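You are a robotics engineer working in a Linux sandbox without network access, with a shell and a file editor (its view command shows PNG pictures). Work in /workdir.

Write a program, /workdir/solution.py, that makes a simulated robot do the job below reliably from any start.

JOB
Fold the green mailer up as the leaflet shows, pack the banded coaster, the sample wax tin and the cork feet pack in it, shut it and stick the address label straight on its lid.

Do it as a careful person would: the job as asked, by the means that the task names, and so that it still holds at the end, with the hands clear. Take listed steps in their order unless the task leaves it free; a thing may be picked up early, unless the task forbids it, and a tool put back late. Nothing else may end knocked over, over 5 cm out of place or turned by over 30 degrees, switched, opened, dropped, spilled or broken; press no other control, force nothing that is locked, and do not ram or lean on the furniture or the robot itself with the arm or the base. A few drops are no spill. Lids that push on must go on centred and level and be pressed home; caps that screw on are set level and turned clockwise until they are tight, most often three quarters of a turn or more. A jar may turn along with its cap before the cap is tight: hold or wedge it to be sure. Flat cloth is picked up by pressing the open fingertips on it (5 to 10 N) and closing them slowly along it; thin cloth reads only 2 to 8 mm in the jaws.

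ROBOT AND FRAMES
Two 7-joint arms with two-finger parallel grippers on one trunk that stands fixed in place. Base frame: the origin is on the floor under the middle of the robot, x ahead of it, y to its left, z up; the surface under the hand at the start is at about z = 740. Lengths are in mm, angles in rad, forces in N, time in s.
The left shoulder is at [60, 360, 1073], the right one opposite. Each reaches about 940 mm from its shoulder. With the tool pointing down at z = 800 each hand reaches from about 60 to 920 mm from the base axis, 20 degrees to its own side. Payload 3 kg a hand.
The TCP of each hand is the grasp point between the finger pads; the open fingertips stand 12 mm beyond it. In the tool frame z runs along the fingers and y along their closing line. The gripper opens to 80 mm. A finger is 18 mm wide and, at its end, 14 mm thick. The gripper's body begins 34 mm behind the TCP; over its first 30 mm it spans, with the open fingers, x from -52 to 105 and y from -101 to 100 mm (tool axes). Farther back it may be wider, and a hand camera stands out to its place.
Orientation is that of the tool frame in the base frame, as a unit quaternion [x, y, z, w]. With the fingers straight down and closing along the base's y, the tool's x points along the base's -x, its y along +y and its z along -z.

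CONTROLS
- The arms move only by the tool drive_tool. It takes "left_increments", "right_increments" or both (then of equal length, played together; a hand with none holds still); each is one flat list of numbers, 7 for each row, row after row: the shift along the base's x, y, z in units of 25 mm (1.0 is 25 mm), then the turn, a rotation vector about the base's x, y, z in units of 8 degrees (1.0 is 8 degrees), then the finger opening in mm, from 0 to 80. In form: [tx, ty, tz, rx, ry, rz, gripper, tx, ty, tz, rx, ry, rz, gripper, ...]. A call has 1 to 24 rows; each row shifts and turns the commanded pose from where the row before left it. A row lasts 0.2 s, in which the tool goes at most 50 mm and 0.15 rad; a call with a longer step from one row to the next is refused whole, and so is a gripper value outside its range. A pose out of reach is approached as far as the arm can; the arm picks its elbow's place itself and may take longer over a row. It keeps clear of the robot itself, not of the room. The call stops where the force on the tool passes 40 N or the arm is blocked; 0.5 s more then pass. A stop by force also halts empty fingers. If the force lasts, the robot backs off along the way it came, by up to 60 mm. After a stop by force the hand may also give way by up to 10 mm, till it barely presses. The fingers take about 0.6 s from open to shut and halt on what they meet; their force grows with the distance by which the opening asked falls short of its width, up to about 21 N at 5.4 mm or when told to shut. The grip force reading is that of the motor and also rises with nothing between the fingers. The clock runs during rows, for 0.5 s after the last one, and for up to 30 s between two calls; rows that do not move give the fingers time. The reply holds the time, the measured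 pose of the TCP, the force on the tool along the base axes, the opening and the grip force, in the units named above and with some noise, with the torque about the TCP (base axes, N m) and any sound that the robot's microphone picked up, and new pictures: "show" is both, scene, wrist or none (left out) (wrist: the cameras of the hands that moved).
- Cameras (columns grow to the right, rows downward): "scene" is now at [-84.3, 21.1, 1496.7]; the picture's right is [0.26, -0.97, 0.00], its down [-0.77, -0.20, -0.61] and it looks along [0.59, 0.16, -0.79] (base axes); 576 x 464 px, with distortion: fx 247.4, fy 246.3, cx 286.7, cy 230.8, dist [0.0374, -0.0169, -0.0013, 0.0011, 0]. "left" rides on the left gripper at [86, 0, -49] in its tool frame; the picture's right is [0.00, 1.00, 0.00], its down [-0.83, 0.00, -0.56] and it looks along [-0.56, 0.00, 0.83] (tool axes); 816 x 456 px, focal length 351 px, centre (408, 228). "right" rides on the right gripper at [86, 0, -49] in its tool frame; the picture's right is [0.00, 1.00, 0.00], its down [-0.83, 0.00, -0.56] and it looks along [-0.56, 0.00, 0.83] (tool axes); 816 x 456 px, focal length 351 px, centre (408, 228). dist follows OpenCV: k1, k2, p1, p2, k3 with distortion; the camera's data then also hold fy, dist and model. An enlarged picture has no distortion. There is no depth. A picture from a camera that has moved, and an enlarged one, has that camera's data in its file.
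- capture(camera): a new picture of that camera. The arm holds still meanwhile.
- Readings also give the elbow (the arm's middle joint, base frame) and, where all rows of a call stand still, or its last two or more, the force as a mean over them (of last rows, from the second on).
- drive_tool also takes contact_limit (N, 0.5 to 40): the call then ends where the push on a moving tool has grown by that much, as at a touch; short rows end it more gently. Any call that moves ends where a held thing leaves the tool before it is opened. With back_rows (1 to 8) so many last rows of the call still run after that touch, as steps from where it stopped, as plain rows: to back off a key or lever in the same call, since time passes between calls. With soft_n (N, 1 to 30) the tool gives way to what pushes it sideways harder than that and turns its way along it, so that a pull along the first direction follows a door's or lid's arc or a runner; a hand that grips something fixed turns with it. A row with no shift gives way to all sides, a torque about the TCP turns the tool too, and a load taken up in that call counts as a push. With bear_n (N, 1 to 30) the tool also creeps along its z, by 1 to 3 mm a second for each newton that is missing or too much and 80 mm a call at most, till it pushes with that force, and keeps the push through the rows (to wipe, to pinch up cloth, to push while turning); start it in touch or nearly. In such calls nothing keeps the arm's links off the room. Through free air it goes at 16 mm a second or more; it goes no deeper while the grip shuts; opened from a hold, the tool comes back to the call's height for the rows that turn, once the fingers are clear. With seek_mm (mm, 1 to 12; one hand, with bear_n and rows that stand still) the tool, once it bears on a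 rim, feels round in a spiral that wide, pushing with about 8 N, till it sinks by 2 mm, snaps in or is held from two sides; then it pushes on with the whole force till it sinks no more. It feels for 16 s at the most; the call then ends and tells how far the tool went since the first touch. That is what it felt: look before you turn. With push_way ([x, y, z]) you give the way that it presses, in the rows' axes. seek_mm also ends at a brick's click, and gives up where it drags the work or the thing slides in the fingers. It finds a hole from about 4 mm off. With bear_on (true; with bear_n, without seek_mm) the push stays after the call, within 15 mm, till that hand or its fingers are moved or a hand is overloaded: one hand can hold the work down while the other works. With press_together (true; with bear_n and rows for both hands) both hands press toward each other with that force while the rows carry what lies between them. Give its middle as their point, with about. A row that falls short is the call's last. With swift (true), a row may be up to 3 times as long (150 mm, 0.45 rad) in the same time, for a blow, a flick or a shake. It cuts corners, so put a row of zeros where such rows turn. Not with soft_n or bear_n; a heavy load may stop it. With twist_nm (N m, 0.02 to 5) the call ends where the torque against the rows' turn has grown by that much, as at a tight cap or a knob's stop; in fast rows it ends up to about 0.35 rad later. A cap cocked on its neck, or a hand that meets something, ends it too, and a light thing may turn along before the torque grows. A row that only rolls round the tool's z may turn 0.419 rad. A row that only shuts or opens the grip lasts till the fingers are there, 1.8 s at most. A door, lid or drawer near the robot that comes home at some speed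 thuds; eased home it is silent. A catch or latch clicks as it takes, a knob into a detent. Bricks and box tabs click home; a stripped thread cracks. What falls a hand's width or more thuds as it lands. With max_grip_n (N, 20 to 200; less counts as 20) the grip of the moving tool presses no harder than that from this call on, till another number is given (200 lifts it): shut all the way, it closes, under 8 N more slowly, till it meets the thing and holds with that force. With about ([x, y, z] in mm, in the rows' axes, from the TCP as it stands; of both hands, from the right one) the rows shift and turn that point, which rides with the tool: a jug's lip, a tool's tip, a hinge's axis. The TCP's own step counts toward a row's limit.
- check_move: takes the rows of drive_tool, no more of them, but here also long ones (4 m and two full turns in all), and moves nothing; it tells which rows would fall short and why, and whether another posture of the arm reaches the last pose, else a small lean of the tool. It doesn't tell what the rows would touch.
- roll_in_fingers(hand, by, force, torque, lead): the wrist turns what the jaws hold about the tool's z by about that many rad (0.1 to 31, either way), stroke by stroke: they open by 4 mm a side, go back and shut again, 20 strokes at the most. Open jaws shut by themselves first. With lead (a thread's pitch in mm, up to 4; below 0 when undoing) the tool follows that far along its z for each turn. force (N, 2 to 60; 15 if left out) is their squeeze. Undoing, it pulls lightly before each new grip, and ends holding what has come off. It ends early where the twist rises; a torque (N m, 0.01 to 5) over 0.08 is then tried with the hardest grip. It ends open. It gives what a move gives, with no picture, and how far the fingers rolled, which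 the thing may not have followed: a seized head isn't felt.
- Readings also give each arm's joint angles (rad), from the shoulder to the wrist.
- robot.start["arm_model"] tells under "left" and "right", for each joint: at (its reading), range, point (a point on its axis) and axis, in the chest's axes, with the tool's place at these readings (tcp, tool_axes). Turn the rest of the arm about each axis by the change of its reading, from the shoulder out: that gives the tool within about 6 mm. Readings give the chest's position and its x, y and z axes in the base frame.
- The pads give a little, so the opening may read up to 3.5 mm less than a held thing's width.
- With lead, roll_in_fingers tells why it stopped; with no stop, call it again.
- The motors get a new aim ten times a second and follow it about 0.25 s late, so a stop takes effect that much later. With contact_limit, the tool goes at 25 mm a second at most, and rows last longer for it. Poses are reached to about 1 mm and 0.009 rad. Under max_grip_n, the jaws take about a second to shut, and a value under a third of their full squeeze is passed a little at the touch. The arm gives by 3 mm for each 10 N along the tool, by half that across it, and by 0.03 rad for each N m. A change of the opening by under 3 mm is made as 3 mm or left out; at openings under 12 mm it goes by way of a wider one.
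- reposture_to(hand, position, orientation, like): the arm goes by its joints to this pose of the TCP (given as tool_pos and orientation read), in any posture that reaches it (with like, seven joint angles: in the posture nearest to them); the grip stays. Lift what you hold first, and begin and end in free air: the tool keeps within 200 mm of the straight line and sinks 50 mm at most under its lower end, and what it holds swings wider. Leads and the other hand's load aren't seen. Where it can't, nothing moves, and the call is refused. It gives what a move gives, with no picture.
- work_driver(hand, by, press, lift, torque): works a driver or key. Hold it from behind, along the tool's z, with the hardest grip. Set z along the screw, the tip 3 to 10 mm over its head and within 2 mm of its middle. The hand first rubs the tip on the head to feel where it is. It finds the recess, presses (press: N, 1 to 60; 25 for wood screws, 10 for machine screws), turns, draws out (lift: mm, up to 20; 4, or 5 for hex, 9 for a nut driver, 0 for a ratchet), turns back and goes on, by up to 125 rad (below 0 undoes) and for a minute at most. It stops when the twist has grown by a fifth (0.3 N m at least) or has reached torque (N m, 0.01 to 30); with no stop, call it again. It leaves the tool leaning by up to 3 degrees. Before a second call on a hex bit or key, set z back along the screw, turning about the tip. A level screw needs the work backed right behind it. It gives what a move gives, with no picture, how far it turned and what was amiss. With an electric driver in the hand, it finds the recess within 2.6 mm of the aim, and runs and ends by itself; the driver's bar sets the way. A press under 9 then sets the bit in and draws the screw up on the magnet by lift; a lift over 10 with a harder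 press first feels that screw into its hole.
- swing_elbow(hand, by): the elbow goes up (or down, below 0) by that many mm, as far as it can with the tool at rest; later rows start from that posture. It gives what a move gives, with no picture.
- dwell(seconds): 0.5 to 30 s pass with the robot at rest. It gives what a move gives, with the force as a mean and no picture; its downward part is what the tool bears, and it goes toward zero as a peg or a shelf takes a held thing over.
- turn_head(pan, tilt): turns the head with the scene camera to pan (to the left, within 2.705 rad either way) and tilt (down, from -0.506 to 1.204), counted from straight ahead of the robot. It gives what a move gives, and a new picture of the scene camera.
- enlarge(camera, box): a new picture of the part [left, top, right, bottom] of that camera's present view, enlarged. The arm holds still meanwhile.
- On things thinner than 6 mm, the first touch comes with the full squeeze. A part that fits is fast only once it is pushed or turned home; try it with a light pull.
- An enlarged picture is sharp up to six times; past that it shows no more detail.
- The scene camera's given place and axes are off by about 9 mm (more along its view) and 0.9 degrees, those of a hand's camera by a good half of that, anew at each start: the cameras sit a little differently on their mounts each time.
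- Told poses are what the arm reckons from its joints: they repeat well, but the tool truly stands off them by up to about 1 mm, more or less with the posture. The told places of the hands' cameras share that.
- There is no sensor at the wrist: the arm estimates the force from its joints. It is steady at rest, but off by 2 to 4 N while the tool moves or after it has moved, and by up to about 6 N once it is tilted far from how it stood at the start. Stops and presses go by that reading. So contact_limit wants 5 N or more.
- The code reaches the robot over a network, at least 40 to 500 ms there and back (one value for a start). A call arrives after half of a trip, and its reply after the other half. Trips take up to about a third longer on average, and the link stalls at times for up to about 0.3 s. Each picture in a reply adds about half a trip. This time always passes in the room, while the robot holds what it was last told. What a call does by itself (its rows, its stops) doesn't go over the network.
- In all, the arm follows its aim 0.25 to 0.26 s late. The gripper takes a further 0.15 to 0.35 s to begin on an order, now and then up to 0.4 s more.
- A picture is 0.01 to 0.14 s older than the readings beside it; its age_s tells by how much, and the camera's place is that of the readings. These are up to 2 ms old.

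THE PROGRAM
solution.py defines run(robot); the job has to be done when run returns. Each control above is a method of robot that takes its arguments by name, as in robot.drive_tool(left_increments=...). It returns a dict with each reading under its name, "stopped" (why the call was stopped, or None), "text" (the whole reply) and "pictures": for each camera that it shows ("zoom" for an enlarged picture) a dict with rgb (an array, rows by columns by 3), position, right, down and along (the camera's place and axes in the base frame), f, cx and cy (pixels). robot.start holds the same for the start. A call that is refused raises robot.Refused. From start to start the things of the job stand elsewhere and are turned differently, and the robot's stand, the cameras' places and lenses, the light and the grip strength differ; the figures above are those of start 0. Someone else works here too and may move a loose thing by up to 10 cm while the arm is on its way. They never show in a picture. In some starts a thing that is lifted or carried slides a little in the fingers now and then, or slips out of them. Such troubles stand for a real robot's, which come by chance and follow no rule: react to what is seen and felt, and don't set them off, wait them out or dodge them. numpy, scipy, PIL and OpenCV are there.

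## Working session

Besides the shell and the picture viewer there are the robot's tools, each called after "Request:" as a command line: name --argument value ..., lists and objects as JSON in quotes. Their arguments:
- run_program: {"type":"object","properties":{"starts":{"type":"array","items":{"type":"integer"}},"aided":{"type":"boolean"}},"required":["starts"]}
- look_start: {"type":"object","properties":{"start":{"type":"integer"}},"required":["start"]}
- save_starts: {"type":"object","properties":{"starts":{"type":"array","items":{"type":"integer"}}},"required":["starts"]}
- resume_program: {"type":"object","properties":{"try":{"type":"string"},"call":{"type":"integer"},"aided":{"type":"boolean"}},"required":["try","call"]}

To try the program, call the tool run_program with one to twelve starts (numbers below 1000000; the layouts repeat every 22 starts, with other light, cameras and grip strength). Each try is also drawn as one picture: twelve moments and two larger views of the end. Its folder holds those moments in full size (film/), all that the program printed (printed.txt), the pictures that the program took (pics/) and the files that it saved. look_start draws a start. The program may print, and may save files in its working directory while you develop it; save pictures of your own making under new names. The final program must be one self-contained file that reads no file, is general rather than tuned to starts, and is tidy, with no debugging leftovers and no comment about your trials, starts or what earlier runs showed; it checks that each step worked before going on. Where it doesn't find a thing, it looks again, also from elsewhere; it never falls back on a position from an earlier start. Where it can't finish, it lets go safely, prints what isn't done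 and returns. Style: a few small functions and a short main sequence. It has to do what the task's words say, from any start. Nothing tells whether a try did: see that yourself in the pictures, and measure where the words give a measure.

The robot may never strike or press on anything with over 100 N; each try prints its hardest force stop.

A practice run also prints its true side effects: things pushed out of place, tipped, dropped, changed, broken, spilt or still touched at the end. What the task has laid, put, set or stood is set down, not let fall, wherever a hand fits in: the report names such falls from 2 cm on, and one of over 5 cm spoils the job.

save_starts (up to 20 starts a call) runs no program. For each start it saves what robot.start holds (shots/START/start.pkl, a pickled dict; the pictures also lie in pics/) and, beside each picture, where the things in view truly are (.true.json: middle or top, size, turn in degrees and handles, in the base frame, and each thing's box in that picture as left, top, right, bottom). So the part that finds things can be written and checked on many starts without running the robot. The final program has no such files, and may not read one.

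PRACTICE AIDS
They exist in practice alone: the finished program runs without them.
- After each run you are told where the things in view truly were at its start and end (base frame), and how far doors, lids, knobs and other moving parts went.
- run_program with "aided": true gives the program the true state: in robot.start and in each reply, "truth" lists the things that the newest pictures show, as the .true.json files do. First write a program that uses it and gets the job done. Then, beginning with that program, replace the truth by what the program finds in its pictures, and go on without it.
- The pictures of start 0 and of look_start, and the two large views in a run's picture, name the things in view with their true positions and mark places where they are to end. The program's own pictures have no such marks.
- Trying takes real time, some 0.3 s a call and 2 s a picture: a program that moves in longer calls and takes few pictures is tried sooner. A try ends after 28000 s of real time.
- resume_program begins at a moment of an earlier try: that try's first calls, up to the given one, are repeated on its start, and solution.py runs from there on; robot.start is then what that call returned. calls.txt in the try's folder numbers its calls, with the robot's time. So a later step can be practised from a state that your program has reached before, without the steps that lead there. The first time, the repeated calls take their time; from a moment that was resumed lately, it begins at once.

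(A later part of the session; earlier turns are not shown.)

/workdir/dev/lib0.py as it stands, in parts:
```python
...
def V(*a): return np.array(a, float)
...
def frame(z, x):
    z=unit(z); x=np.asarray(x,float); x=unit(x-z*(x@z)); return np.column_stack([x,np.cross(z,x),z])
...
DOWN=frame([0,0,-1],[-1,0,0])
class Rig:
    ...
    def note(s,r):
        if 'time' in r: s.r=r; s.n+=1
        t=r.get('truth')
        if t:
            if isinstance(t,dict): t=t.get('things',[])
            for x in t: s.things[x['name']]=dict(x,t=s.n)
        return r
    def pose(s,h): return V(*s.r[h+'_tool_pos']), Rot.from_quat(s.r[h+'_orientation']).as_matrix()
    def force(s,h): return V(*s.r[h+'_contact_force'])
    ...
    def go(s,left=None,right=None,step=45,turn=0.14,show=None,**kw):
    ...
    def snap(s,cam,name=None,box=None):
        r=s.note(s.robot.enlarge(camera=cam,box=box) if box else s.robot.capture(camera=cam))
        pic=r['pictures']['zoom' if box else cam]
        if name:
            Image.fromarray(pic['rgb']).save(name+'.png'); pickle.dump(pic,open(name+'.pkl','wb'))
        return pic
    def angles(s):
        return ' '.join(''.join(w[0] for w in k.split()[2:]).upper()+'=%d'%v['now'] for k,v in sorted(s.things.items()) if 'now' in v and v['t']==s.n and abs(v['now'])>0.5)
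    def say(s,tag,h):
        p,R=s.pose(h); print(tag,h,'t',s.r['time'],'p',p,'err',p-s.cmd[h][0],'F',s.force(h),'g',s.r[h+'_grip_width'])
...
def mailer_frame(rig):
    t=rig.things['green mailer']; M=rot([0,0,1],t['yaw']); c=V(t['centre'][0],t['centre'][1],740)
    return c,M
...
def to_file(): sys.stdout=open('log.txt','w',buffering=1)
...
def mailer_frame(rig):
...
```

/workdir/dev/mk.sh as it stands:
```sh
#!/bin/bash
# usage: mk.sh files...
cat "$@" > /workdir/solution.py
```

```bash
cd /workdir; cat > dev/last.sh <<'EOF'
#!/bin/bash
d=$(ls -d /workdir/runs/* | tail -${1:-1} | head -1); echo $d; cat $d/log.txt
EOF
chmod +x dev/last.sh; dev/last.sh
```

```text
/workdir/runs/012_start1
hold left t 10.8 p [412.9 108.7 757.9] err [-0.9 -0.5  5.4] F [-5.8  1.2 16.5] g 80.0
back 2 3
down right t 13.7 p [251.9  33.7 752.6] err [-0.3 -0.3  0.9] F [0.5 0.1 3.1] g 0.0
    touch  [410.0, 85.0, 741.0] -99.0 0 F [-1.2 -1.4  2.5] L [-0.8 -5.9 18.2] err [0.2 0.2 0.9]
STOP stopped in row 3 (left hand): the force on the tool passed its limit at 40 N (the readings are from after the stop); the commanded pose is now the measured one
    push  [412.0, 85.0, 741.0] -99.0 0 F [-0.3 -0.8  2.4] L [-0.6 -1.3  1.4] err [0. 0. 0.]
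    4  [412.0, 85.0, 741.0] -99.0 0 F [ 1.8 -1.9  1.3] L [-0.1 -1.2  0.9] err [ 0.2 -0.9 -0.3]
    8  [412.0, 85.0, 741.0] -99.0 0 F [ 0.7 -1.5  0.9] L [-0.4 -1.1  0.6] err [ 0.3 -0.8 -0. ]
    16  [412.0, 85.0, 741.0] -99.0 0 F [-1.  -2.2  0.5] L [ 0.3 -1.1  1.1] err [ 0.2 -0.2  0.4]
    30  [412.0, 85.0, 741.0] -99.0 0 F [ 1.  -2.3  0.9] L [-0.2 -1.1  0.4] err [ 0.3 -0.5  0.4]
    rel  [412.0, 85.0, 741.0] -99.0 0 F [-0.7  1.8  1. ] L [-0.2 -1.1  0.4] err [0.9 0.1 0.3]
back 2 12
STOP stopped in row 3 (right hand): the force on the tool passed its limit at 40 N (the readings are from after the stop); the commanded pose is now the measured one
down right t 26.7 p [253.2  33.4 754.3] err [0. 0. 0.] F [ 0.1 -0.9  2.8] g 10.0
    touch FW=0 [413.0, 86.0, 741.0] -99.0 0 F [ 4. -7.  9.] L [-0.9 -0.6  0.6] err [ 0.7 -2.8  0.5]
    push FW=0 [413.0, 86.0, 741.0] -99.0 0 F [ 3.4 -7.5 11.1] L [-0.9 -0.4  0.6] err [ 0.9 -3.2  0.6]
    16 FW=1 [416.0, 86.0, 742.0] -98.0 0 F [ 0.5 -0.8 -0.3] L [-1.4 -0.8  1. ] err [ 0.3 -0.2 -1.9]
    30 FW=1 [416.0, 86.0, 741.0] -98.0 0 F [ 0.4 -0.3  1.8] L [-1.3 -0.9  0.7] err [ 1.3  0.1 -2.8]
    rel FW=1 [416.0, 86.0, 741.0] -98.0 0 F [ 0.2 -0.1  0.5] L [-0.9 -0.8  0.8] err [ 1.5  0.3 -2.2]
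pad 2 3
down right t 36.7 p [311.7  24.4 754.9] err [ 0.  -0.6  0.2] F [ 0.9 -1.   9. ] g 80.0
    touch FW=1 [416.0, 86.0, 741.0] -98.0 0 F [ 1.1 -5.   8.4] L [-0.3 -0.9  1.1] err [ 0.8 -1.6  0. ]
    push FW=1 [417.0, 86.0, 741.0] -98.0 0 F [ 1.1 -7.   8.6] L [-0.3 -0.7  1. ] err [ 0.5 -2.1 -0.1]
    4 FW=0 [419.0, 86.0, 741.0] -98.0 0 F [ 0.1 -1.9  0.6] L [-0.3 -0.7  1.4] err [ 1.3  0.4 -2.2]
    8 FW=0 [419.0, 86.0, 741.0] -98.0 0 F [ 1.7  0.1 -0.2] L [-0.2 -2.1  4.1] err [ 1.1 -0.2 -2. ]
    16 FW=0 [419.0, 86.0, 741.0] -98.0 0 F [ 0.2 -0.8  0. ] L [-0.4 -0.8  1.4] err [ 1.5  0.3 -2.4]
    30 FW=0 [419.0, 86.0, 741.0] -98.0 0 F [ 0.3 -1.2  0.4] L [-0.8 -1.8  3.6] err [ 0.9 -0.3 -1.7]
    rel FW=0 [419.0, 85.0, 741.0] -98.0 0 F [-1.5  1.2  2. ] L [-0.5 -0.7  1.3] err [ 0.6  0.2 -2. ]
pad 2 12
down right t 48.9 p [315.1  23.5 755.1] err [ 0.2 -0.4  0.4] F [-1.1  0.  10.5] g 80.0
    touch FW=0 [419.0, 86.0, 741.0] -98.0 0 F [ 0.2 -6.   9.8] L [-0.1 -0.8  1.2] err [ 0.2 -2.   0. ]
    push FW=0 [419.0, 86.0, 741.0] -98.0 0 F [ 1.5 -8.3  9.7] L [-0.2 -1.1  1.7] err [-0.1 -2.6  0.1]
    16 FW=1 [422.0, 85.0, 741.0] -97.0 0 F [ 0.7 -0.4  2.1] L [-0.2 -0.7  1.3] err [ 1.   0.5 -2.5]
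    30 FW=1 [422.0, 85.0, 741.0] -97.0 0 F [ 0.3 -1.1  2.1] L [-0.2 -0.8  1.6] err [ 1.2  0.6 -1.9]
    rel FW=1 [422.0, 85.0, 741.0] -97.0 0 F [0.5 0.4 1.7] L [ 0.4 -0.8  2.1] err [ 1.2  0.4 -1.8]
```

```bash
cd /workdir; cat > dev/e4.py <<'EOF'
def run(robot):
    to_file()
    g=Rig(robot)
    F={}
    def upd(): F['c'],F['M']=mailer_frame(g)
    upd()
    W=lambda *a: F['c']+F['M']@V(*a)
    def P(tip,z,x,grip=0,off=(0,0,12)):
        R=F['M']@frame(z,x); return (W(*tip)-R@V(*off),R,grip)
    def look(tag):
        g.snap('scene'); t=g.things['green mailer']
        print('   ',tag,g.angles(),t['centre'],t['yaw'],t['tilt'],'F',F['M'].T@g.force('right'),'L',F['M'].T@g.force('left'), 'err',F['M'].T@(g.pose('right')[0]-g.cmd['right'][0]))
    zl=[0.57,0,-0.82]
    hold=lambda h:P((30,0,h),zl,[1,0,0],80,(-9,0,12))
    g.go(right=[P((260,0,250),[0,0,-1],[0,-1,0])]); g.go(right=[P((260,0,60),[0,0,-1],[0,-1,0])]); g.go(left=[hold(120)])
    g.go(left=[hold(10)])
    g.go(left=[hold(-1.5)],step=3); g.say('hold','left')
    L=139
    def arc(a,press,dz=0): 
        a=np.radians(a); return P((103.2+(L-press)*np.cos(a),0,L*np.sin(a)+dz),z,x,grip,off)
    for name,z,x,grip,off,dz,press,step in [('back',[0,0,-1],[0,-1,0],0,(0,14,12),-0.3,1.5,5),]:
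        upd(); print(name,press,step)
        g.go(right=[arc(0,-4,30)]); g.go(right=[arc(0,-4,6)]); g.go(right=[arc(0,-4,dz)],step=2); g.say('down','right')
        for pr in (-1,0,0.5,1,1.5):
            g.go(right=[arc(0,pr,dz)],step=1); look('touch')
        for a in (1,2,4,8,16,30):
            g.go(right=[arc(a,press+a/10)],step=step); look(a)
        g.go(right=[arc(30,-10)],step=5); look('rel')
EOF
dev/mk.sh dev/lib0.py dev/e4.py
```

```text
(no output)
```

Request:
run_program --starts '[1]' --aided true

```text
start 1: the program ran to its end; ended at 26 s after 32 calls; force stops 0; side effects: pk box is still touched; picture: runs/013_start1/film.png
truly, at the start (base frame, mm): green mailer middle [410.0, 85.0, 741.0], turned -99.0 degrees; banded coaster middle [322.0, 318.0, 791.0], turned -90.0 degrees; green mailer inside top [414.0, 84.0, 743.0], turned -99.0 degrees; sample wax tin middle [341.0, 425.0, 748.0], turned -175.0 degrees; cork feet pack middle [503.0, 432.0, 748.0], turned 126.0 degrees; address label middle [426.0, -325.0, 815.0], turned -77.0 degrees; green mailer left inner wall middle [443.0, 292.0, 741.0], turned to 0.0 degrees (shut 90.0, open 0.0); green mailer left wall top middle [437.0, 257.0, 741.0], turned to 0.0 degrees (shut 90.0, open 0.0); coaster stand middle [322.0, 318.0, 748.0], turned -80.0 degrees; green mailer tuck flap middle [693.0, 40.0, 741.0], turned to -0.0 degrees (shut 90.0, open 0.0); green mailer right lid wing middle [584.0, -61.0, 741.0], turned to 0.0 degrees (shut 90.0, open 0.0); green mailer left outer wall middle [432.0, 220.0, 741.0], turned to 0.0 degrees (shut 90.0, open 0.0); green mailer lid middle [601.0, 55.0, 741.0], turned to -0.0 degrees (shut 90.0, open 0.0); green mailer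 left front ear middle [335.0, 227.0, 741.0], turned to -0.0 degrees (shut 90.0, open 0.0); green mailer left back ear middle [525.0, 197.0, 741.0], turned to 0.0 degrees (shut 90.0, open 0.0); mailer leaflet middle [650.0, -335.0, 873.0], turned -94.0 degrees
truly, at the end (base frame, mm): green mailer middle [410.0, 85.0, 741.0], turned -99.0 degrees; banded coaster middle [322.0, 318.0, 791.0], turned -90.0 degrees; green mailer inside top [414.0, 84.0, 743.0], turned -99.0 degrees; sample wax tin middle [341.0, 425.0, 748.0], turned -175.0 degrees; cork feet pack middle [503.0, 432.0, 748.0], turned 126.0 degrees; address label middle [426.0, -325.0, 815.0], turned -77.0 degrees; green mailer right inner wall middle [378.0, -123.0, 742.0], turned to -0.1 degrees (shut 90.0, open 0.0); green mailer front wall middle [314.0, 100.0, 741.0], turned to 0.0 degrees (shut 90.0, open 0.0); green mailer back wall middle [507.0, 70.0, 741.0], turned to 0.0 degrees (shut 90.0, open 0.0); green mailer right wall top middle [383.0, -87.0, 742.0], turned to -0.3 degrees (shut 90.0, open 0.0); green mailer right outer wall middle [389.0, -50.0, 742.0], turned to 0.2 degrees (shut 90.0, open 0.0); green mailer right front ear middle [295.0, -27.0, 742.0], turned to 0.0 degrees (shut 90.0, open 0.0); green mailer right back ear middle [486.0, -57.0, 741.0], turned to 0.0 degrees (shut 90.0, open 0.0); green mailer left outer wall middle [432.0, 220.0, 742.0], turned to 0.0 degrees (shut 90.0, open 0.0); green mailer left front ear middle [335.0, 227.0, 742.0], turned to 0.0 degrees (shut 90.0, open 0.0); label feeder middle [451.0, -319.0, 777.0], turned -77.0 degrees
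truly, parts that move: green mailer left inner wall turns from 90 (shut) to 0 (open) degrees: 0 at the start, 0 to 0 on the way, 0 at the end; green mailer left wall top turns from 90 (shut) to 0 (open) degrees: 0 at the start, 0 to 0 on the way, 0 at the end; green mailer tuck flap turns from 90 (shut) to 0 (open) degrees: -0 at the start, -0 to -0 on the way, -0 at the end; green mailer right lid wing turns from 90 (shut) to 0 (open) degrees: 0 at the start, 0 to 0 on the way, 0 at the end; green mailer left outer wall turns from 90 (shut) to 0 (open) degrees: 0 at the start, 0 to 0 on the way, 0 at the end; green mailer lid turns from 90 (shut) to 0 (open) degrees: -0 at the start, -0 to -0 on the way, -0 at the end; green mailer left front ear turns from 90 (shut) to 0 (open) degrees: -0 at the start, -0 to -0 on the way, 0 at the end; green mailer left back ear turns from 90 (shut) to 0 (open) degrees: 0 at the start, 0 to 0 on the way, 0 at the end
```

```bash
cd /workdir; dev/last.sh
```

```text
/workdir/runs/013_start1
hold left t 9.2 p [404.9  55.6 758. ] err [-0.2  0.7  4.5] F [-4.   0.9 14.6] g 80.0
back 1.5 5
down right t 12.2 p [ 369.9 -172.7  752.1] err [ 0.  -0.6  0.4] F [-0.9  0.6  4.8] g 0.0
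    touch  [410.0, 85.0, 741.0] -99.0 0 F [2.  0.2 5.5] L [-0.3 -3.9 14.9] err [ 1.6 -0.3  0.6]
    touch  [410.0, 85.0, 741.0] -99.0 0 F [3.8 1.2 6.6] L [-0.3 -4.  14.8] err [ 1.5 -0.2  0.5]
    touch  [410.0, 85.0, 741.0] -99.0 0 F [-0.   0.2  4.7] L [-0.5 -3.9 14.4] err [-0.3 -0.   0.4]
    touch  [410.0, 85.0, 741.0] -99.0 0 F [ 0.8 -0.1  6. ] L [-0.4 -4.1 14.8] err [ 0.2 -0.1  0.4]
    touch  [410.0, 85.0, 741.0] -99.0 0 F [3.2 0.7 6.4] L [-0.5 -4.1 14.8] err [ 0.7 -0.1  0.4]
    1 ROW=0 [410.0, 85.0, 741.0] -99.0 0 F [3.  1.8 1. ] L [-0.5 -4.  14.5] err [ 0.9 -0.6 -0.6]
    2 ROW=1 [410.0, 85.0, 741.0] -99.0 0 F [ 1.8 -1.7  0.6] L [-0.3 -3.9 14.3] err [ 0.9 -0.4 -0.7]
    4 RIW=1 ROW=2 RWT=1 [410.0, 85.0, 741.0] -99.0 0 F [ 3.8 -0.3  0.7] L [-0.5 -3.9 14.8] err [ 0.9 -0.1 -0.1]
    8 RIW=2 ROW=4 RWT=3 [410.0, 85.0, 741.0] -99.0 0 F [ 1.6  1.3 -0.4] L [-0.3 -3.8 15. ] err [ 1.4 -0.  -0.5]
    16 RIW=8 ROW=7 RWT=8 [410.0, 85.0, 741.0] -99.0 0 F [ 4.5 -0.2  0.8] L [-0.5 -3.5 14.2] err [ 1.1 -0.1 -0.3]
    30  [410.0, 85.0, 741.0] -99.0 0 F [-1.2  0.8  1. ] L [-0.5 -3.3 14.4] err [ 0.2 -0.7  0. ]
    rel  [410.0, 85.0, 741.0] -99.0 0 F [ 0.1 -0.4  2.5] L [-0.5 -3.3 13.7] err [-0.2 -0.5  0.2]
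```

```bash
cd /workdir; cat > dev/e4.py <<'EOF'
def run(robot):
    to_file()
    g=Rig(robot)
    F={}
    def upd(): F['c'],F['M']=mailer_frame(g)
    upd()
    W=lambda *a: F['c']+F['M']@V(*a)
    def P(tip,z,x,grip=0,off=(0,0,12)):
        R=F['M']@frame(z,x); return (W(*tip)-R@V(*off),R,grip)
    def look(tag):
        g.snap('scene'); t=g.things['green mailer']
        print('   ',tag,g.angles(),t['centre'],t['yaw'],t['tilt'],'F',F['M'].T@g.force('right'),'L',F['M'].T@g.force('left'), 'err',F['M'].T@(g.pose('right')[0]-g.cmd['right'][0]))
    zl=[0.57,0,-0.82]
    hold=lambda h:P((-70,0,h),zl,[1,0,0],80,(-9,0,12))
    g.go(right=[P((260,0,250),[0,0,-1],[0,-1,0])]); g.go(right=[P((260,0,60),[0,0,-1],[0,-1,0])]); g.go(left=[hold(120)])
    g.go(left=[hold(10)])
    g.go(left=[hold(-2)],step=3); g.say('hold','left')
    Q=lambda u,h:P((u,0,h),[0,0,-1],[0,-1,0],0,(0,14,12))
    g.go(right=[Q(246,30)]); g.go(right=[Q(246,6)]); g.go(right=[Q(246,-0.2)],step=2); g.say('down','right')
    g.go(right=[Q(240.7,-0.2)],step=1.5); look('touch')
    for u,h in [(240.3,6),(239.5,13),(237,22),(231,34),(218,46),(195,52),(170,52),(150,50),(125,48)]:
        g.go(right=[Q(u,h)],step=6); look((u,h))
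    for u in (105,85,70):
        g.go(right=[Q(u,48)],step=6); look(u)
        g.go(right=[Q(200,48)],step=10); look('rel')
        g.note(robot.dwell(seconds=10)); look('10 s')
EOF
dev/mk.sh dev/lib0.py dev/e4.py
```

```text
(no output)
```

Request:
run_program --starts '[1]' --aided true

```text
start 1: the program ran to its end; ended at 79 s after 46 calls; force stops 1, the hardest at 40 N; side effects: pk box is still touched; picture: runs/014_start1/film.png
truly, at the start (base frame, mm): green mailer middle [410.0, 85.0, 741.0], turned -99.0 degrees; banded coaster middle [322.0, 318.0, 791.0], turned -90.0 degrees; green mailer inside top [414.0, 84.0, 743.0], turned -99.0 degrees; sample wax tin middle [341.0, 425.0, 748.0], turned -175.0 degrees; cork feet pack middle [503.0, 432.0, 748.0], turned 126.0 degrees; address label middle [426.0, -325.0, 815.0], turned -77.0 degrees; green mailer left inner wall middle [443.0, 292.0, 741.0], turned to 0.0 degrees (shut 90.0, open 0.0); green mailer left wall top middle [437.0, 257.0, 741.0], turned to 0.0 degrees (shut 90.0, open 0.0); coaster stand middle [322.0, 318.0, 748.0], turned -80.0 degrees; green mailer tuck flap middle [693.0, 40.0, 741.0], turned to -0.0 degrees (shut 90.0, open 0.0); green mailer right lid wing middle [584.0, -61.0, 741.0], turned to 0.0 degrees (shut 90.0, open 0.0); green mailer left outer wall middle [432.0, 220.0, 741.0], turned to 0.0 degrees (shut 90.0, open 0.0); green mailer lid middle [601.0, 55.0, 741.0], turned to -0.0 degrees (shut 90.0, open 0.0); green mailer left front ear middle [335.0, 227.0, 741.0], turned to -0.0 degrees (shut 90.0, open 0.0); green mailer left back ear middle [525.0, 197.0, 741.0], turned to 0.0 degrees (shut 90.0, open 0.0); mailer leaflet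 middle [650.0, -335.0, 873.0], turned -94.0 degrees
truly, at the end (base frame, mm): green mailer middle [411.0, 88.0, 741.0], turned -99.0 degrees; banded coaster middle [322.0, 318.0, 791.0], turned -90.0 degrees; green mailer inside top [415.0, 87.0, 743.0], turned -99.0 degrees; sample wax tin middle [341.0, 425.0, 748.0], turned -175.0 degrees; cork feet pack middle [503.0, 432.0, 748.0], turned 126.0 degrees; address label middle [426.0, -325.0, 815.0], turned -77.0 degrees; green mailer right inner wall middle [378.0, -120.0, 743.0], turned to 0.2 degrees (shut 90.0, open 0.0); green mailer right wall top middle [384.0, -84.0, 742.0], turned to 0.3 degrees (shut 90.0, open 0.0); green mailer left outer wall middle [433.0, 223.0, 741.0], turned to 0.0 degrees (shut 90.0, open 0.0); green mailer right outer wall middle [390.0, -48.0, 742.0], turned to 0.6 degrees (shut 90.0, open 0.0); green mailer left wall top middle [439.0, 259.0, 742.0], turned to -0.0 degrees (shut 90.0, open 0.0); green mailer left front ear middle [336.0, 230.0, 742.0], turned to 0.0 degrees (shut 90.0, open 0.0); green mailer left back ear middle [526.0, 200.0, 742.0], turned to 0.0 degrees (shut 90.0, open 0.0); green mailer front wall middle [315.0, 103.0, 742.0], turned to 0.0 degrees (shut 90.0, open 0.0); green mailer back wall middle [508.0, 72.0, 741.0], turned to -0.0 degrees (shut 90.0, open 0.0); green mailer right front ear middle [296.0, -24.0, 742.0], turned to -0.0 degrees (shut 90.0, open 0.0)
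truly, parts that move: green mailer left inner wall turns from 90 (shut) to 0 (open) degrees: 0 at the start, 0 to 0 on the way, -0 at the end; green mailer left wall top turns from 90 (shut) to 0 (open) degrees: 0 at the start, 0 to 0 on the way, -0 at the end; green mailer tuck flap turns from 90 (shut) to 0 (open) degrees: -0 at the start, -0 to -0 on the way, -0 at the end; green mailer right lid wing turns from 90 (shut) to 0 (open) degrees: 0 at the start, 0 to 0 on the way, 0 at the end; green mailer left outer wall turns from 90 (shut) to 0 (open) degrees: 0 at the start, 0 to 0 on the way, 0 at the end; green mailer lid turns from 90 (shut) to 0 (open) degrees: -0 at the start, -0 to -0 on the way, -0 at the end; green mailer left front ear turns from 90 (shut) to 0 (open) degrees: -0 at the start, -0 to -0 on the way, 0 at the end; green mailer left back ear turns from 90 (shut) to 0 (open) degrees: 0 at the start, 0 to 0 on the way, 0 at the end
```

```bash
cd /workdir; dev/last.sh
```

```text
/workdir/runs/014_start1
hold left t 9.1 p [420.8 153.  758. ] err [-0.1 -0.6  5. ] F [-4.1  0.2 16.4] g 80.0
down right t 12.1 p [ 368.4 -172.2  752.1] err [-0.3 -0.5  0.3] F [-1.2 -0.1  3.8] g 0.0
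STOP stopped in row 3 (right hand): the force on the tool passed its limit at 40 N (the readings are from after the stop); the commanded pose is now the measured one
    touch  [410.0, 85.0, 741.0] -99.0 0 F [-0.3 -0.   2.5] L [-1.1 -0.5  2.1] err [0. 0. 0.]
    (240.3, 6) ROW=0 [411.0, 88.0, 741.0] -99.0 0 F [ 1.7 -0.2  1.1] L [-0.6 -1.1  1.8] err [-1.1 -0.1  0.2]
    (239.5, 13) ROW=0 [411.0, 88.0, 741.0] -99.0 0 F [0.8 0.5 0.7] L [ 0.  -0.8  1.1] err [-1.   0.1  0.1]
    (237, 22) ROW=0 [411.0, 88.0, 741.0] -99.0 0 F [-0.1 -0.6  2.4] L [-0.2 -0.9  1.5] err [-1.2  0.5  0. ]
    (231, 34) ROW=0 [411.0, 88.0, 741.0] -99.0 0 F [-1.1 -0.1  0.7] L [-0.3 -1.5  2.3] err [-0.9  0.2  0.1]
    (218, 46) ROW=0 [411.0, 88.0, 741.0] -99.0 0 F [ 1.2 -0.4  2.2] L [-0.2 -1.2  2.1] err [-1.5  0.2 -0.1]
    (195, 52) ROW=0 [411.0, 88.0, 741.0] -99.0 0 F [ 3.  -1.   2.1] L [ 0.  -0.7  1.1] err [-1.1  0.4 -0.5]
    (170, 52) ROW=0 [411.0, 88.0, 741.0] -99.0 0 F [ 0.6 -0.6  2. ] L [-0.2 -0.9  1.6] err [-0.6 -0.1 -0.4]
    (150, 50) ROW=0 [411.0, 88.0, 741.0] -99.0 0 F [ 0.5 -0.   1.5] L [-0.1 -0.9  2.1] err [-1.5  0.7  0.2]
    (125, 48) ROW=0 [411.0, 88.0, 741.0] -99.0 0 F [1.2 0.2 1.7] L [-0.1 -0.9  1.5] err [-0.7  0.7  0.6]
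    105 ROW=0 [411.0, 88.0, 741.0] -99.0 0 F [ 1.1 -0.9  1.6] L [ 0.1 -0.9  1.9] err [ 0.1  0.7 -0.1]
    rel ROW=0 [411.0, 88.0, 741.0] -99.0 0 F [-1.4 -0.3  4.1] L [-0.2 -0.7  1.6] err [-0.4  0.3  0.3]
    10 s ROW=0 [411.0, 88.0, 741.0] -99.0 0 F [-1.2 -0.4  4.1] L [ 0.  -0.9  1.7] err [-0.5  0.2  0.1]
    85 ROW=0 [411.0, 88.0, 741.0] -99.0 0 F [ 2.1 -0.4  2.2] L [ 0.  -0.7  1.8] err [-0.7  0.4 -0.4]
    rel ROW=0 [411.0, 88.0, 741.0] -99.0 0 F [-0.7 -0.2  3.5] L [-0.5 -0.8  1.8] err [-0.5  0.3  0.8]
    10 s ROW=0 [411.0, 88.0, 741.0] -99.0 0 F [-0.8 -0.5  3.4] L [-0.2 -0.9  1.8] err [-0.5  0.2  0.6]
    70 ROW=0 [411.0, 88.0, 741.0] -99.0 0 F [0.2 0.  1. ] L [-0.3 -0.9  1.2] err [-0.  -0.  -0.2]
    rel ROW=0 [411.0, 88.0, 741.0] -99.0 0 F [-2.1 -0.5  1. ] L [-0.5 -1.   1.9] err [ 1.2 -0.4  0. ]
    10 s ROW=0 [411.0, 88.0, 741.0] -99.0 0 F [-2.  -0.5  0.8] L [-0.2 -0.9  1.7] err [ 1.1 -0.6 -0.2]
```

```bash
cd /workdir; cat > dev/e5.py <<'EOF'
def run(robot):
    to_file()
    g=Rig(robot)
    F={}
    def upd(): F['c'],F['M']=mailer_frame(g)
    upd()
    W=lambda *a: F['c']+F['M']@V(*a)
    def P(tip,z,x,grip=0,off=(0,0,12)):
        R=F['M']@frame(z,x); return (W(*tip)-R@V(*off),R,grip)
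    def st(tag):
        print('   ',tag,'F',F['M'].T@g.force('right'),'L',F['M'].T@g.force('left'), 'err',F['M'].T@(g.pose('right')[0]-g.cmd['right'][0]),'Lerr',F['M'].T@(g.pose('left')[0]-g.cmd['left'][0]))
    zl=[0.57,0,-0.82]
    hold=lambda h:P((-70,0,h),zl,[1,0,0],80,(-9,0,12))
    g.go(right=[P((260,0,250),[0,0,-1],[0,-1,0])]); g.go(right=[P((260,0,60),[0,0,-1],[0,-1,0])]); g.go(left=[hold(120)])
    Q=lambda u,h,v=0:P((u,v,h),[0,0,-1],[0,-1,0],0,(0,14,12))
    g.go(right=[Q(260,6)])
    for h in (-0.2,-1.2):
        for step in (1.5,5):
            g.go(right=[Q(262,2)],step=3); g.go(right=[Q(262,h)],step=1); st(('down',h))
            g.go(right=[Q(247,h)],step=step); st(('slide',h,step))
            g.go(right=[Q(247,3)],step=3); g.cmd['right']=g.pose('right')
    for step,pr in ((0.5,1.5),(1.5,1.5),(0.5,3),(1.5,3)):
        g.go(left=[hold(10)]); g.cmd['left']=g.pose('left'); g.snap('scene'); upd(); print(F['c'])
        g.go(left=[hold(-2)],step=3)
        g.go(right=[Q(245,4)],step=3); g.cmd['right']=g.pose('right'); g.go(right=[Q(245,0.8)],step=1); st('down')
        g.go(right=[Q(242.2-pr,0.8)],step=step); st(('push',step,pr))
        g.go(right=[Q(246,4)],step=3)
EOF
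dev/mk.sh dev/lib0.py dev/e5.py
```

```text
(no output)
```

Request:
run_program --starts '[1]' --aided true

```text
start 1: the program ran to its end; ended at 62 s after 48 calls; force stops 5, the hardest at 40 N; side effects: pk box is still touched; picture: runs/015_start1/film.png
truly, at the start (base frame, mm): green mailer middle [410.0, 85.0, 741.0], turned -99.0 degrees; banded coaster middle [322.0, 318.0, 791.0], turned -90.0 degrees; green mailer inside top [414.0, 84.0, 743.0], turned -99.0 degrees; sample wax tin middle [341.0, 425.0, 748.0], turned -175.0 degrees; cork feet pack middle [503.0, 432.0, 748.0], turned 126.0 degrees; address label middle [426.0, -325.0, 815.0], turned -77.0 degrees; green mailer left inner wall middle [443.0, 292.0, 741.0], turned to 0.0 degrees (shut 90.0, open 0.0); green mailer left wall top middle [437.0, 257.0, 741.0], turned to 0.0 degrees (shut 90.0, open 0.0); coaster stand middle [322.0, 318.0, 748.0], turned -80.0 degrees; green mailer tuck flap middle [693.0, 40.0, 741.0], turned to -0.0 degrees (shut 90.0, open 0.0); green mailer right lid wing middle [584.0, -61.0, 741.0], turned to 0.0 degrees (shut 90.0, open 0.0); green mailer left outer wall middle [432.0, 220.0, 741.0], turned to 0.0 degrees (shut 90.0, open 0.0); green mailer lid middle [601.0, 55.0, 741.0], turned to -0.0 degrees (shut 90.0, open 0.0); green mailer left front ear middle [335.0, 227.0, 741.0], turned to -0.0 degrees (shut 90.0, open 0.0); green mailer left back ear middle [525.0, 197.0, 741.0], turned to 0.0 degrees (shut 90.0, open 0.0); mailer leaflet middle [650.0, -335.0, 873.0], turned -94.0 degrees
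truly, at the end (base frame, mm): green mailer middle [411.0, 86.0, 741.0], turned -99.0 degrees; banded coaster middle [322.0, 318.0, 791.0], turned -90.0 degrees; green mailer inside top [415.0, 85.0, 743.0], turned -99.0 degrees; sample wax tin middle [341.0, 425.0, 748.0], turned -175.0 degrees; cork feet pack middle [503.0, 432.0, 748.0], turned 126.0 degrees; address label middle [426.0, -325.0, 815.0], turned -77.0 degrees; green mailer right inner wall middle [378.0, -122.0, 743.0], turned to 0.0 degrees (shut 90.0, open 0.0); green mailer left outer wall middle [432.0, 221.0, 741.0], turned to 0.0 degrees (shut 90.0, open 0.0); green mailer right wall top middle [384.0, -86.0, 742.0], turned to 0.1 degrees (shut 90.0, open 0.0); green mailer left wall top middle [438.0, 258.0, 742.0], turned to -0.0 degrees (shut 90.0, open 0.0); green mailer left back ear middle [526.0, 198.0, 742.0], turned to 0.0 degrees (shut 90.0, open 0.0); green mailer left front ear middle [336.0, 228.0, 742.0], turned to 0.0 degrees (shut 90.0, open 0.0); green mailer front wall middle [315.0, 101.0, 742.0], turned to 0.1 degrees (shut 90.0, open 0.0); green mailer back wall middle [507.0, 71.0, 741.0], turned to 0.0 degrees (shut 90.0, open 0.0); green mailer right outer wall middle [390.0, -49.0, 742.0], turned to 0.7 degrees (shut 90.0, open 0.0); green mailer left inner wall middle [444.0, 294.0, 742.0], turned to -0.0 degrees (shut 90.0, open 0.0)
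truly, parts that move: green mailer left inner wall turns from 90 (shut) to 0 (open) degrees: 0 at the start, 0 to 0 on the way, -0 at the end; green mailer left wall top turns from 90 (shut) to 0 (open) degrees: 0 at the start, 0 to 0 on the way, -0 at the end; green mailer tuck flap turns from 90 (shut) to 0 (open) degrees: -0 at the start, -0 to -0 on the way, -0 at the end; green mailer right lid wing turns from 90 (shut) to 0 (open) degrees: 0 at the start, 0 to 0 on the way, 0 at the end; green mailer left outer wall turns from 90 (shut) to 0 (open) degrees: 0 at the start, 0 to 0 on the way, 0 at the end; green mailer lid turns from 90 (shut) to 0 (open) degrees: -0 at the start, -0 to -0 on the way, -0 at the end; green mailer left front ear turns from 90 (shut) to 0 (open) degrees: -0 at the start, -0 to -0 on the way, 0 at the end; green mailer left back ear turns from 90 (shut) to 0 (open) degrees: 0 at the start, 0 to 0 on the way, 0 at the end
```

```bash
cd /workdir; dev/last.sh
```

```text
/workdir/runs/015_start1
    ('down', -0.2) F [-0.7 -1.3  2.5] L [ 0.5  0.2 -0.1] err [-0.2 -0.1  0.5] Lerr [-0.  -0.   0.2]
STOP stopped in row 11 (right hand): the force on the tool passed its limit at 40 N (the readings are from after the stop); the commanded pose is now the measured one
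    ('slide', -0.2, 1.5) F [ 0.7 -1.6  3.4] L [ 0.4 -0.   0.4] err [0. 0. 0.] Lerr [-0.  -0.   0.1]
    ('down', -0.2) F [ 0.4 -0.4  3. ] L [ 0.4 -0.   0.5] err [-0.3  0.5  1.2] Lerr [0.1 0.  0.2]
STOP stopped in row 2 (right hand): the force on the tool passed its limit at 40 N (the readings are from after the stop); the commanded pose is now the measured one
    ('slide', -0.2, 5) F [-0.8 -0.6  2. ] L [ 0.3  0.1 -0.2] err [0. 0. 0.] Lerr [-0.  -0.   0.1]
    ('down', -1.2) F [ 0.6 -1.6  5.8] L [ 0.1  0.1 -0.2] err [-0.5  0.8  1.4] Lerr [0.1 0.  0.2]
STOP stopped in row 6 (right hand): the force on the tool passed its limit at 40 N (the readings are from after the stop); the commanded pose is now the measured one
    ('slide', -1.2, 1.5) F [0.6 1.8 3.4] L [-0.1  0.5 -0.5] err [0. 0. 0.] Lerr [-0.  -0.   0.1]
STOP stopped in row 4 (right hand): the force on the tool passed its limit at 40 N (the readings are from after the stop); the commanded pose is now the measured one
    ('down', -1.2) F [0.2 0.  1.3] L [-0.6  0.3 -0.6] err [0. 0. 0.] Lerr [-0.   0.1  0.1]
STOP stopped in row 3 (right hand): the force on the tool passed its limit at 40 N (the readings are from after the stop); the commanded pose is now the measured one
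    ('slide', -1.2, 5) F [-0.2 -1.1  2.6] L [-1.4  0.4 -1. ] err [0. 0. 0.] Lerr [-0.   0.1  0.1]
[410.1  85.  740. ]
    down F [-0.6 -0.3  2.9] L [ 0.7 -2.6 15.7] err [ 0.  -0.4 -0.3] Lerr [ 0.3 -0.4  4.8]
    ('push', 0.5, 1.5) F [6.6 0.1 3. ] L [ 0.5 -3.2 16.7] err [1.3 0.1 0.1] Lerr [ 0.3 -0.4  4.8]
[410.6  85.  740. ]
    down F [ 0.5 -0.9  1.6] L [ 0.6 -4.8 16. ] err [-0.2  0.6  0.6] Lerr [-0.  -0.2  4.7]
    ('push', 1.5, 1.5) F [5.8 1.1 0.9] L [ 0.3 -4.7 15.8] err [1.2 0.3 0.3] Lerr [-0.1 -0.2  4.7]
[410.7  85.1 740. ]
    down F [-0.8  0.7  2.7] L [ 0.7 -5.  16.2] err [ 0.1  0.5 -0.1] Lerr [-0.7 -0.1  4.9]
    ('push', 0.5, 3) F [ 8.6 -0.7  3. ] L [ 0.  -4.  15.7] err [ 1.8  0.3 -0.5] Lerr [-1.1  0.   4.9]
[410.9  86.  740. ]
    down F [ 0.3 -0.1  3. ] L [ 1.3 -3.7 16.5] err [ 0.6 -0.6 -0.2] Lerr [0.9 0.1 4.7]
    ('push', 1.5, 3) F [8.  0.6 1. ] L [ 0.8 -3.5 16.4] err [ 2.6 -0.9 -0.3] Lerr [0.8 0.1 4.7]
```

```bash
cd /workdir; python3 - <<'EOF'
s=open('dev/e4.py').read()
s=s.replace("Q(246,-0.2)","Q(246,0.7)").replace("Q(240.7,-0.2)","Q(240.5,0.7)").replace("dwell(seconds=10)","dwell(seconds=5)")
open('dev/e4.py','w').write(s)
EOF
dev/mk.sh dev/lib0.py dev/e4.py
```

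```text
(no output)
```

Request:
run_program --starts '[1]' --aided true

```text
start 1: the program ran to its end; ended at 64 s after 46 calls; force stops 1, the hardest at 40 N; side effects: pk box is still touched; picture: runs/016_start1/film.png
truly, at the start (base frame, mm): green mailer middle [410.0, 85.0, 741.0], turned -99.0 degrees; banded coaster middle [322.0, 318.0, 791.0], turned -90.0 degrees; green mailer inside top [414.0, 84.0, 743.0], turned -99.0 degrees; sample wax tin middle [341.0, 425.0, 748.0], turned -175.0 degrees; cork feet pack middle [503.0, 432.0, 748.0], turned 126.0 degrees; address label middle [426.0, -325.0, 815.0], turned -77.0 degrees; green mailer left inner wall middle [443.0, 292.0, 741.0], turned to 0.0 degrees (shut 90.0, open 0.0); green mailer left wall top middle [437.0, 257.0, 741.0], turned to 0.0 degrees (shut 90.0, open 0.0); coaster stand middle [322.0, 318.0, 748.0], turned -80.0 degrees; green mailer tuck flap middle [693.0, 40.0, 741.0], turned to -0.0 degrees (shut 90.0, open 0.0); green mailer right lid wing middle [584.0, -61.0, 741.0], turned to 0.0 degrees (shut 90.0, open 0.0); green mailer left outer wall middle [432.0, 220.0, 741.0], turned to 0.0 degrees (shut 90.0, open 0.0); green mailer lid middle [601.0, 55.0, 741.0], turned to -0.0 degrees (shut 90.0, open 0.0); green mailer left front ear middle [335.0, 227.0, 741.0], turned to -0.0 degrees (shut 90.0, open 0.0); green mailer left back ear middle [525.0, 197.0, 741.0], turned to 0.0 degrees (shut 90.0, open 0.0); mailer leaflet middle [650.0, -335.0, 873.0], turned -94.0 degrees
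truly, at the end (base frame, mm): green mailer middle [412.0, 89.0, 741.0], turned -99.0 degrees; banded coaster middle [322.0, 318.0, 791.0], turned -90.0 degrees; green mailer inside top [416.0, 89.0, 743.0], turned -99.0 degrees; sample wax tin middle [341.0, 425.0, 748.0], turned -175.0 degrees; cork feet pack middle [503.0, 432.0, 748.0], turned 126.0 degrees; address label middle [426.0, -325.0, 815.0], turned -77.0 degrees; green mailer right inner wall middle [378.0, -118.0, 741.0], turned to 0.0 degrees (shut 90.0, open 0.0); green mailer right wall top middle [384.0, -82.0, 741.0], turned to -0.0 degrees (shut 90.0, open 0.0); green mailer left outer wall middle [433.0, 225.0, 742.0], turned to 0.0 degrees (shut 90.0, open 0.0); green mailer right outer wall middle [390.0, -46.0, 741.0], turned to 0.0 degrees (shut 90.0, open 0.0); green mailer left wall top middle [439.0, 261.0, 742.0], turned to -0.0 degrees (shut 90.0, open 0.0); green mailer left front ear middle [337.0, 232.0, 742.0], turned to 0.0 degrees (shut 90.0, open 0.0); green mailer front wall middle [316.0, 105.0, 742.0], turned to 0.0 degrees (shut 90.0, open 0.0); green mailer left back ear middle [527.0, 201.0, 742.0], turned to 0.0 degrees (shut 90.0, open 0.0); green mailer back wall middle [508.0, 74.0, 741.0], turned to -0.0 degrees (shut 90.0, open 0.0); green mailer right front ear middle [296.0, -22.0, 742.0], turned to 0.0 degrees (shut 90.0, open 0.0)
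truly, parts that move: green mailer left inner wall turns from 90 (shut) to 0 (open) degrees: 0 at the start, 0 to 0 on the way, -0 at the end; green mailer left wall top turns from 90 (shut) to 0 (open) degrees: 0 at the start, 0 to 0 on the way, -0 at the end; green mailer tuck flap turns from 90 (shut) to 0 (open) degrees: -0 at the start, -0 to -0 on the way, -0 at the end; green mailer right lid wing turns from 90 (shut) to 0 (open) degrees: 0 at the start, 0 to 0 on the way, 0 at the end; green mailer left outer wall turns from 90 (shut) to 0 (open) degrees: 0 at the start, 0 to 0 on the way, 0 at the end; green mailer lid turns from 90 (shut) to 0 (open) degrees: -0 at the start, -0 to -0 on the way, -0 at the end; green mailer left front ear turns from 90 (shut) to 0 (open) degrees: -0 at the start, -0 to -0 on the way, 0 at the end; green mailer left back ear turns from 90 (shut) to 0 (open) degrees: 0 at the start, 0 to 0 on the way, 0 at the end
```

```bash
cd /workdir; dev/last.sh
```

```text
/workdir/runs/016_start1
hold left t 9.6 p [421.3 153.2 757.8] err [ 0.4 -0.4  4.8] F [-2.3 -1.2 16.2] g 80.0
down right t 12.4 p [ 368.8 -172.3  752.8] err [ 0.1 -0.6  0.1] F [-0.1  2.4  4.5] g 0.0
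STOP stopped in row 4 (right hand): the force on the tool passed its limit at 40 N (the readings are from after the stop); the commanded pose is now the measured one
    touch  [411.0, 89.0, 741.0] -99.0 0 F [ 3.2 -2.   6.9] L [ 0.  -0.2  3.6] err [0. 0. 0.]
    (240.3, 6)  [411.0, 89.0, 741.0] -99.0 0 F [-1.5  1.   2.3] L [ 0.3  0.  -0.4] err [-1.   0.6 -0.4]
    (239.5, 13)  [411.0, 89.0, 741.0] -99.0 0 F [-0.5 -1.8 -0.2] L [-0.1 -0.  -0.3] err [-0.2  0.5 -1. ]
    (237, 22)  [411.0, 89.0, 741.0] -99.0 0 F [ 0.4 -0.2  1.1] L [ 0.3 -0.1 -0.3] err [-0.3  0.5 -0.8]
    (231, 34)  [411.0, 89.0, 741.0] -99.0 0 F [0.9 1.6 1.1] L [ 0.7  0.1 -0.5] err [-0.5  0.6 -0.4]
    (218, 46)  [411.0, 89.0, 741.0] -99.0 0 F [0.8 1.5 0.6] L [ 0.7  0.1 -1.1] err [-0.9 -0.1 -0.7]
    (195, 52)  [412.0, 89.0, 741.0] -99.0 0 F [ 1.2 -0.   1.5] L [ 0.7  0.1 -0.3] err [-0.1 -0.  -0.8]
    (170, 52)  [412.0, 89.0, 741.0] -99.0 0 F [0.8 0.5 4. ] L [ 0.7  0.2 -0.6] err [ 0.1  0.6 -0.6]
    (150, 50)  [412.0, 89.0, 741.0] -99.0 0 F [ 1.8 -0.7  1.6] L [ 1.1 -0.1 -0.5] err [-0.3  0.8 -1. ]
    (125, 48)  [412.0, 89.0, 741.0] -99.0 0 F [ 2.3 -0.4  3.6] L [ 0.6 -0.2 -0.2] err [ 0.1  0.3 -0.9]
    105  [412.0, 89.0, 741.0] -99.0 0 F [3.7 0.3 2.2] L [ 0.7 -0.1 -0.3] err [ 0.4  0.4 -1.2]
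    rel  [412.0, 89.0, 741.0] -99.0 0 F [-2.6 -0.   1.9] L [ 0.4 -0.5  0.2] err [-0.1  0.8 -0.2]
    10 s  [412.0, 89.0, 741.0] -99.0 0 F [-2.5  0.1  2.2] L [ 0.4 -0.1 -0.1] err [-0.3  0.5 -0.5]
    85  [412.0, 89.0, 741.0] -99.0 0 F [1.3 0.7 3.1] L [ 1.1 -0.2  0. ] err [-0.6  0.4 -0.5]
    rel  [412.0, 89.0, 741.0] -99.0 0 F [-1.5 -0.2  1. ] L [ 0.2  0.  -0.6] err [-0.1  0.7 -0.6]
    10 s  [412.0, 89.0, 741.0] -99.0 0 F [-1.1  0.2  0.9] L [ 0.5 -0.  -0.4] err [-0.2  0.8 -0.5]
    70  [412.0, 89.0, 741.0] -99.0 0 F [ 1.2 -0.2  1.9] L [ 1.2 -0.   0. ] err [ 1.5 -0.1 -1.1]
    rel  [412.0, 89.0, 741.0] -99.0 0 F [-0.6  0.2  0.4] L [-0.  -0.6 -0.2] err [ 1.2 -0.3 -0.7]
    10 s  [412.0, 89.0, 741.0] -99.0 0 F [-0.4  1.   0.6] L [ 0.4 -0.3 -0.4] err [ 1.4 -0.1 -0.9]
```

```bash
cd /workdir; cat > dev/e5.py <<'EOF'
def run(robot):
    to_file()
    g=Rig(robot)
    def Q(x,y,h,grip=0): return (V(x,y,752+h),DOWN,grip)
    def st(tag):
        print('   ',tag,'F',g.force('right'),'M',g.r['right_moment'],'p',g.pose('right')[0],'err',(g.pose('right')[0]-g.cmd['right'][0]),g.r['right_grip_width'],np.degrees(Rot.from_matrix(g.pose('right')[1]@DOWN.T).as_rotvec()))
    X,Y=330,-210
    g.go(right=[Q(X,Y,260)]); g.go(right=[Q(X,Y,10)])
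    for d in [(1,0),(-1,0),(0,1),(0,-1)]:
        g.go(right=[Q(X,Y,3)],step=3); g.go(right=[Q(X,Y,-0.3)],step=1); st('down')
        g.go(right=[Q(X+15*d[0],Y+15*d[1],-0.3)],step=3); st(('slide',d))
        g.go(right=[(g.cmd['right'][0]+V(0,0,4),)],step=3); g.cmd['right']=g.pose('right')
    for d in [(1,0),(-1,0),(0,1),(0,-1)]:
        g.go(right=[Q(X,Y,3)],step=3); g.go(right=[Q(X,Y,0.7)],step=1); st('down')
        g.go(right=[Q(X+15*d[0],Y+15*d[1],0.7)],step=3,bear_n=3); st(('bear',d)); 
        g.go(right=[(g.cmd['right'][0]+V(0,0,6),)],step=3); g.cmd['right']=g.pose('right')
    g.go(right=[Q(X,Y,1.5)],step=3)
    for k in range(8):
        g.go(right=[Q(X,Y+k*1.0,1.5)],step=3); st(k)
EOF
dev/mk.sh dev/lib0.py dev/e5.py
```

```text
(no output)
```

Request:
run_program --starts '[1]'

```text
start 1: the program ran to its end; ended at 55 s after 43 calls; force stops 3, the hardest at 40 N; side effects: none; picture: runs/017_start1/film.png
truly, at the start (base frame, mm): green mailer middle [410.0, 85.0, 741.0], turned -99.0 degrees; banded coaster middle [322.0, 318.0, 791.0], turned -90.0 degrees; green mailer inside top [414.0, 84.0, 743.0], turned -99.0 degrees; sample wax tin middle [341.0, 425.0, 748.0], turned -175.0 degrees; cork feet pack middle [503.0, 432.0, 748.0], turned 126.0 degrees; address label middle [426.0, -325.0, 815.0], turned -77.0 degrees; green mailer left inner wall middle [443.0, 292.0, 741.0], turned to 0.0 degrees (shut 90.0, open 0.0); green mailer left wall top middle [437.0, 257.0, 741.0], turned to 0.0 degrees (shut 90.0, open 0.0); coaster stand middle [322.0, 318.0, 748.0], turned -80.0 degrees; green mailer tuck flap middle [693.0, 40.0, 741.0], turned to -0.0 degrees (shut 90.0, open 0.0); green mailer right lid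 wing middle [584.0, -61.0, 741.0], turned to 0.0 degrees (shut 90.0, open 0.0); green mailer left outer wall middle [432.0, 220.0, 741.0], turned to 0.0 degrees (shut 90.0, open 0.0); green mailer lid middle [601.0, 55.0, 741.0], turned to -0.0 degrees (shut 90.0, open 0.0); green mailer left front ear middle [335.0, 227.0, 741.0], turned to -0.0 degrees (shut 90.0, open 0.0); green mailer left back ear middle [525.0, 197.0, 741.0], turned to 0.0 degrees (shut 90.0, open 0.0); mailer leaflet middle [650.0, -335.0, 873.0], turned -94.0 degrees
truly, at the end (base frame, mm): green mailer middle [410.0, 85.0, 741.0], turned -99.0 degrees; banded coaster middle [322.0, 318.0, 791.0], turned -90.0 degrees; green mailer inside top [414.0, 84.0, 743.0], turned -99.0 degrees; sample wax tin middle [341.0, 425.0, 748.0], turned -175.0 degrees; cork feet pack middle [503.0, 432.0, 748.0], turned 126.0 degrees; green mailer right inner wall middle [378.0, -123.0, 741.0], turned to 0.0 degrees (shut 90.0, open 0.0); green mailer right wall top middle [383.0, -87.0, 741.0], turned to 0.0 degrees (shut 90.0, open 0.0); green mailer right outer wall middle [389.0, -50.0, 741.0], turned to 0.0 degrees (shut 90.0, open 0.0); green mailer right front ear middle [295.0, -27.0, 741.0], turned to -0.0 degrees (shut 90.0, open 0.0); green mailer right back ear middle [485.0, -57.0, 741.0], turned to 0.0 degrees (shut 90.0, open 0.0); green mailer right lid wing middle [584.0, -61.0, 741.0], turned to 0.0 degrees (shut 90.0, open 0.0); green mailer front wall middle [314.0, 100.0, 741.0], turned to 0.0 degrees (shut 90.0, open 0.0); green mailer back wall middle [507.0, 70.0, 741.0], turned to -0.0 degrees (shut 90.0, open 0.0); green mailer left inner wall middle [443.0, 292.0, 741.0],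 turned to 0.0 degrees (shut 90.0, open 0.0); mailer leaflet middle [650.0, -335.0, 873.0], turned -94.0 degrees; green mailer left wall top middle [437.0, 257.0, 741.0], turned to 0.0 degrees (shut 90.0, open 0.0)
truly, parts that move: green mailer left inner wall turns from 90 (shut) to 0 (open) degrees: 0 at the start, 0 to 0 on the way, 0 at the end; green mailer left wall top turns from 90 (shut) to 0 (open) degrees: 0 at the start, 0 to 0 on the way, 0 at the end; green mailer tuck flap turns from 90 (shut) to 0 (open) degrees: -0 at the start, -0 to -0 on the way, -0 at the end; green mailer right lid wing turns from 90 (shut) to 0 (open) degrees: 0 at the start, 0 to 0 on the way, 0 at the end; green mailer left outer wall turns from 90 (shut) to 0 (open) degrees: 0 at the start, 0 to 0 on the way, 0 at the end; green mailer lid turns from 90 (shut) to 0 (open) degrees: -0 at the start, -0 to -0 on the way, -0 at the end; green mailer left front ear turns from 90 (shut) to 0 (open) degrees: -0 at the start, -0 to -0 on the way, -0 at the end; green mailer left back ear turns from 90 (shut) to 0 (open) degrees: 0 at the start, 0 to 0 on the way, 0 at the end
```

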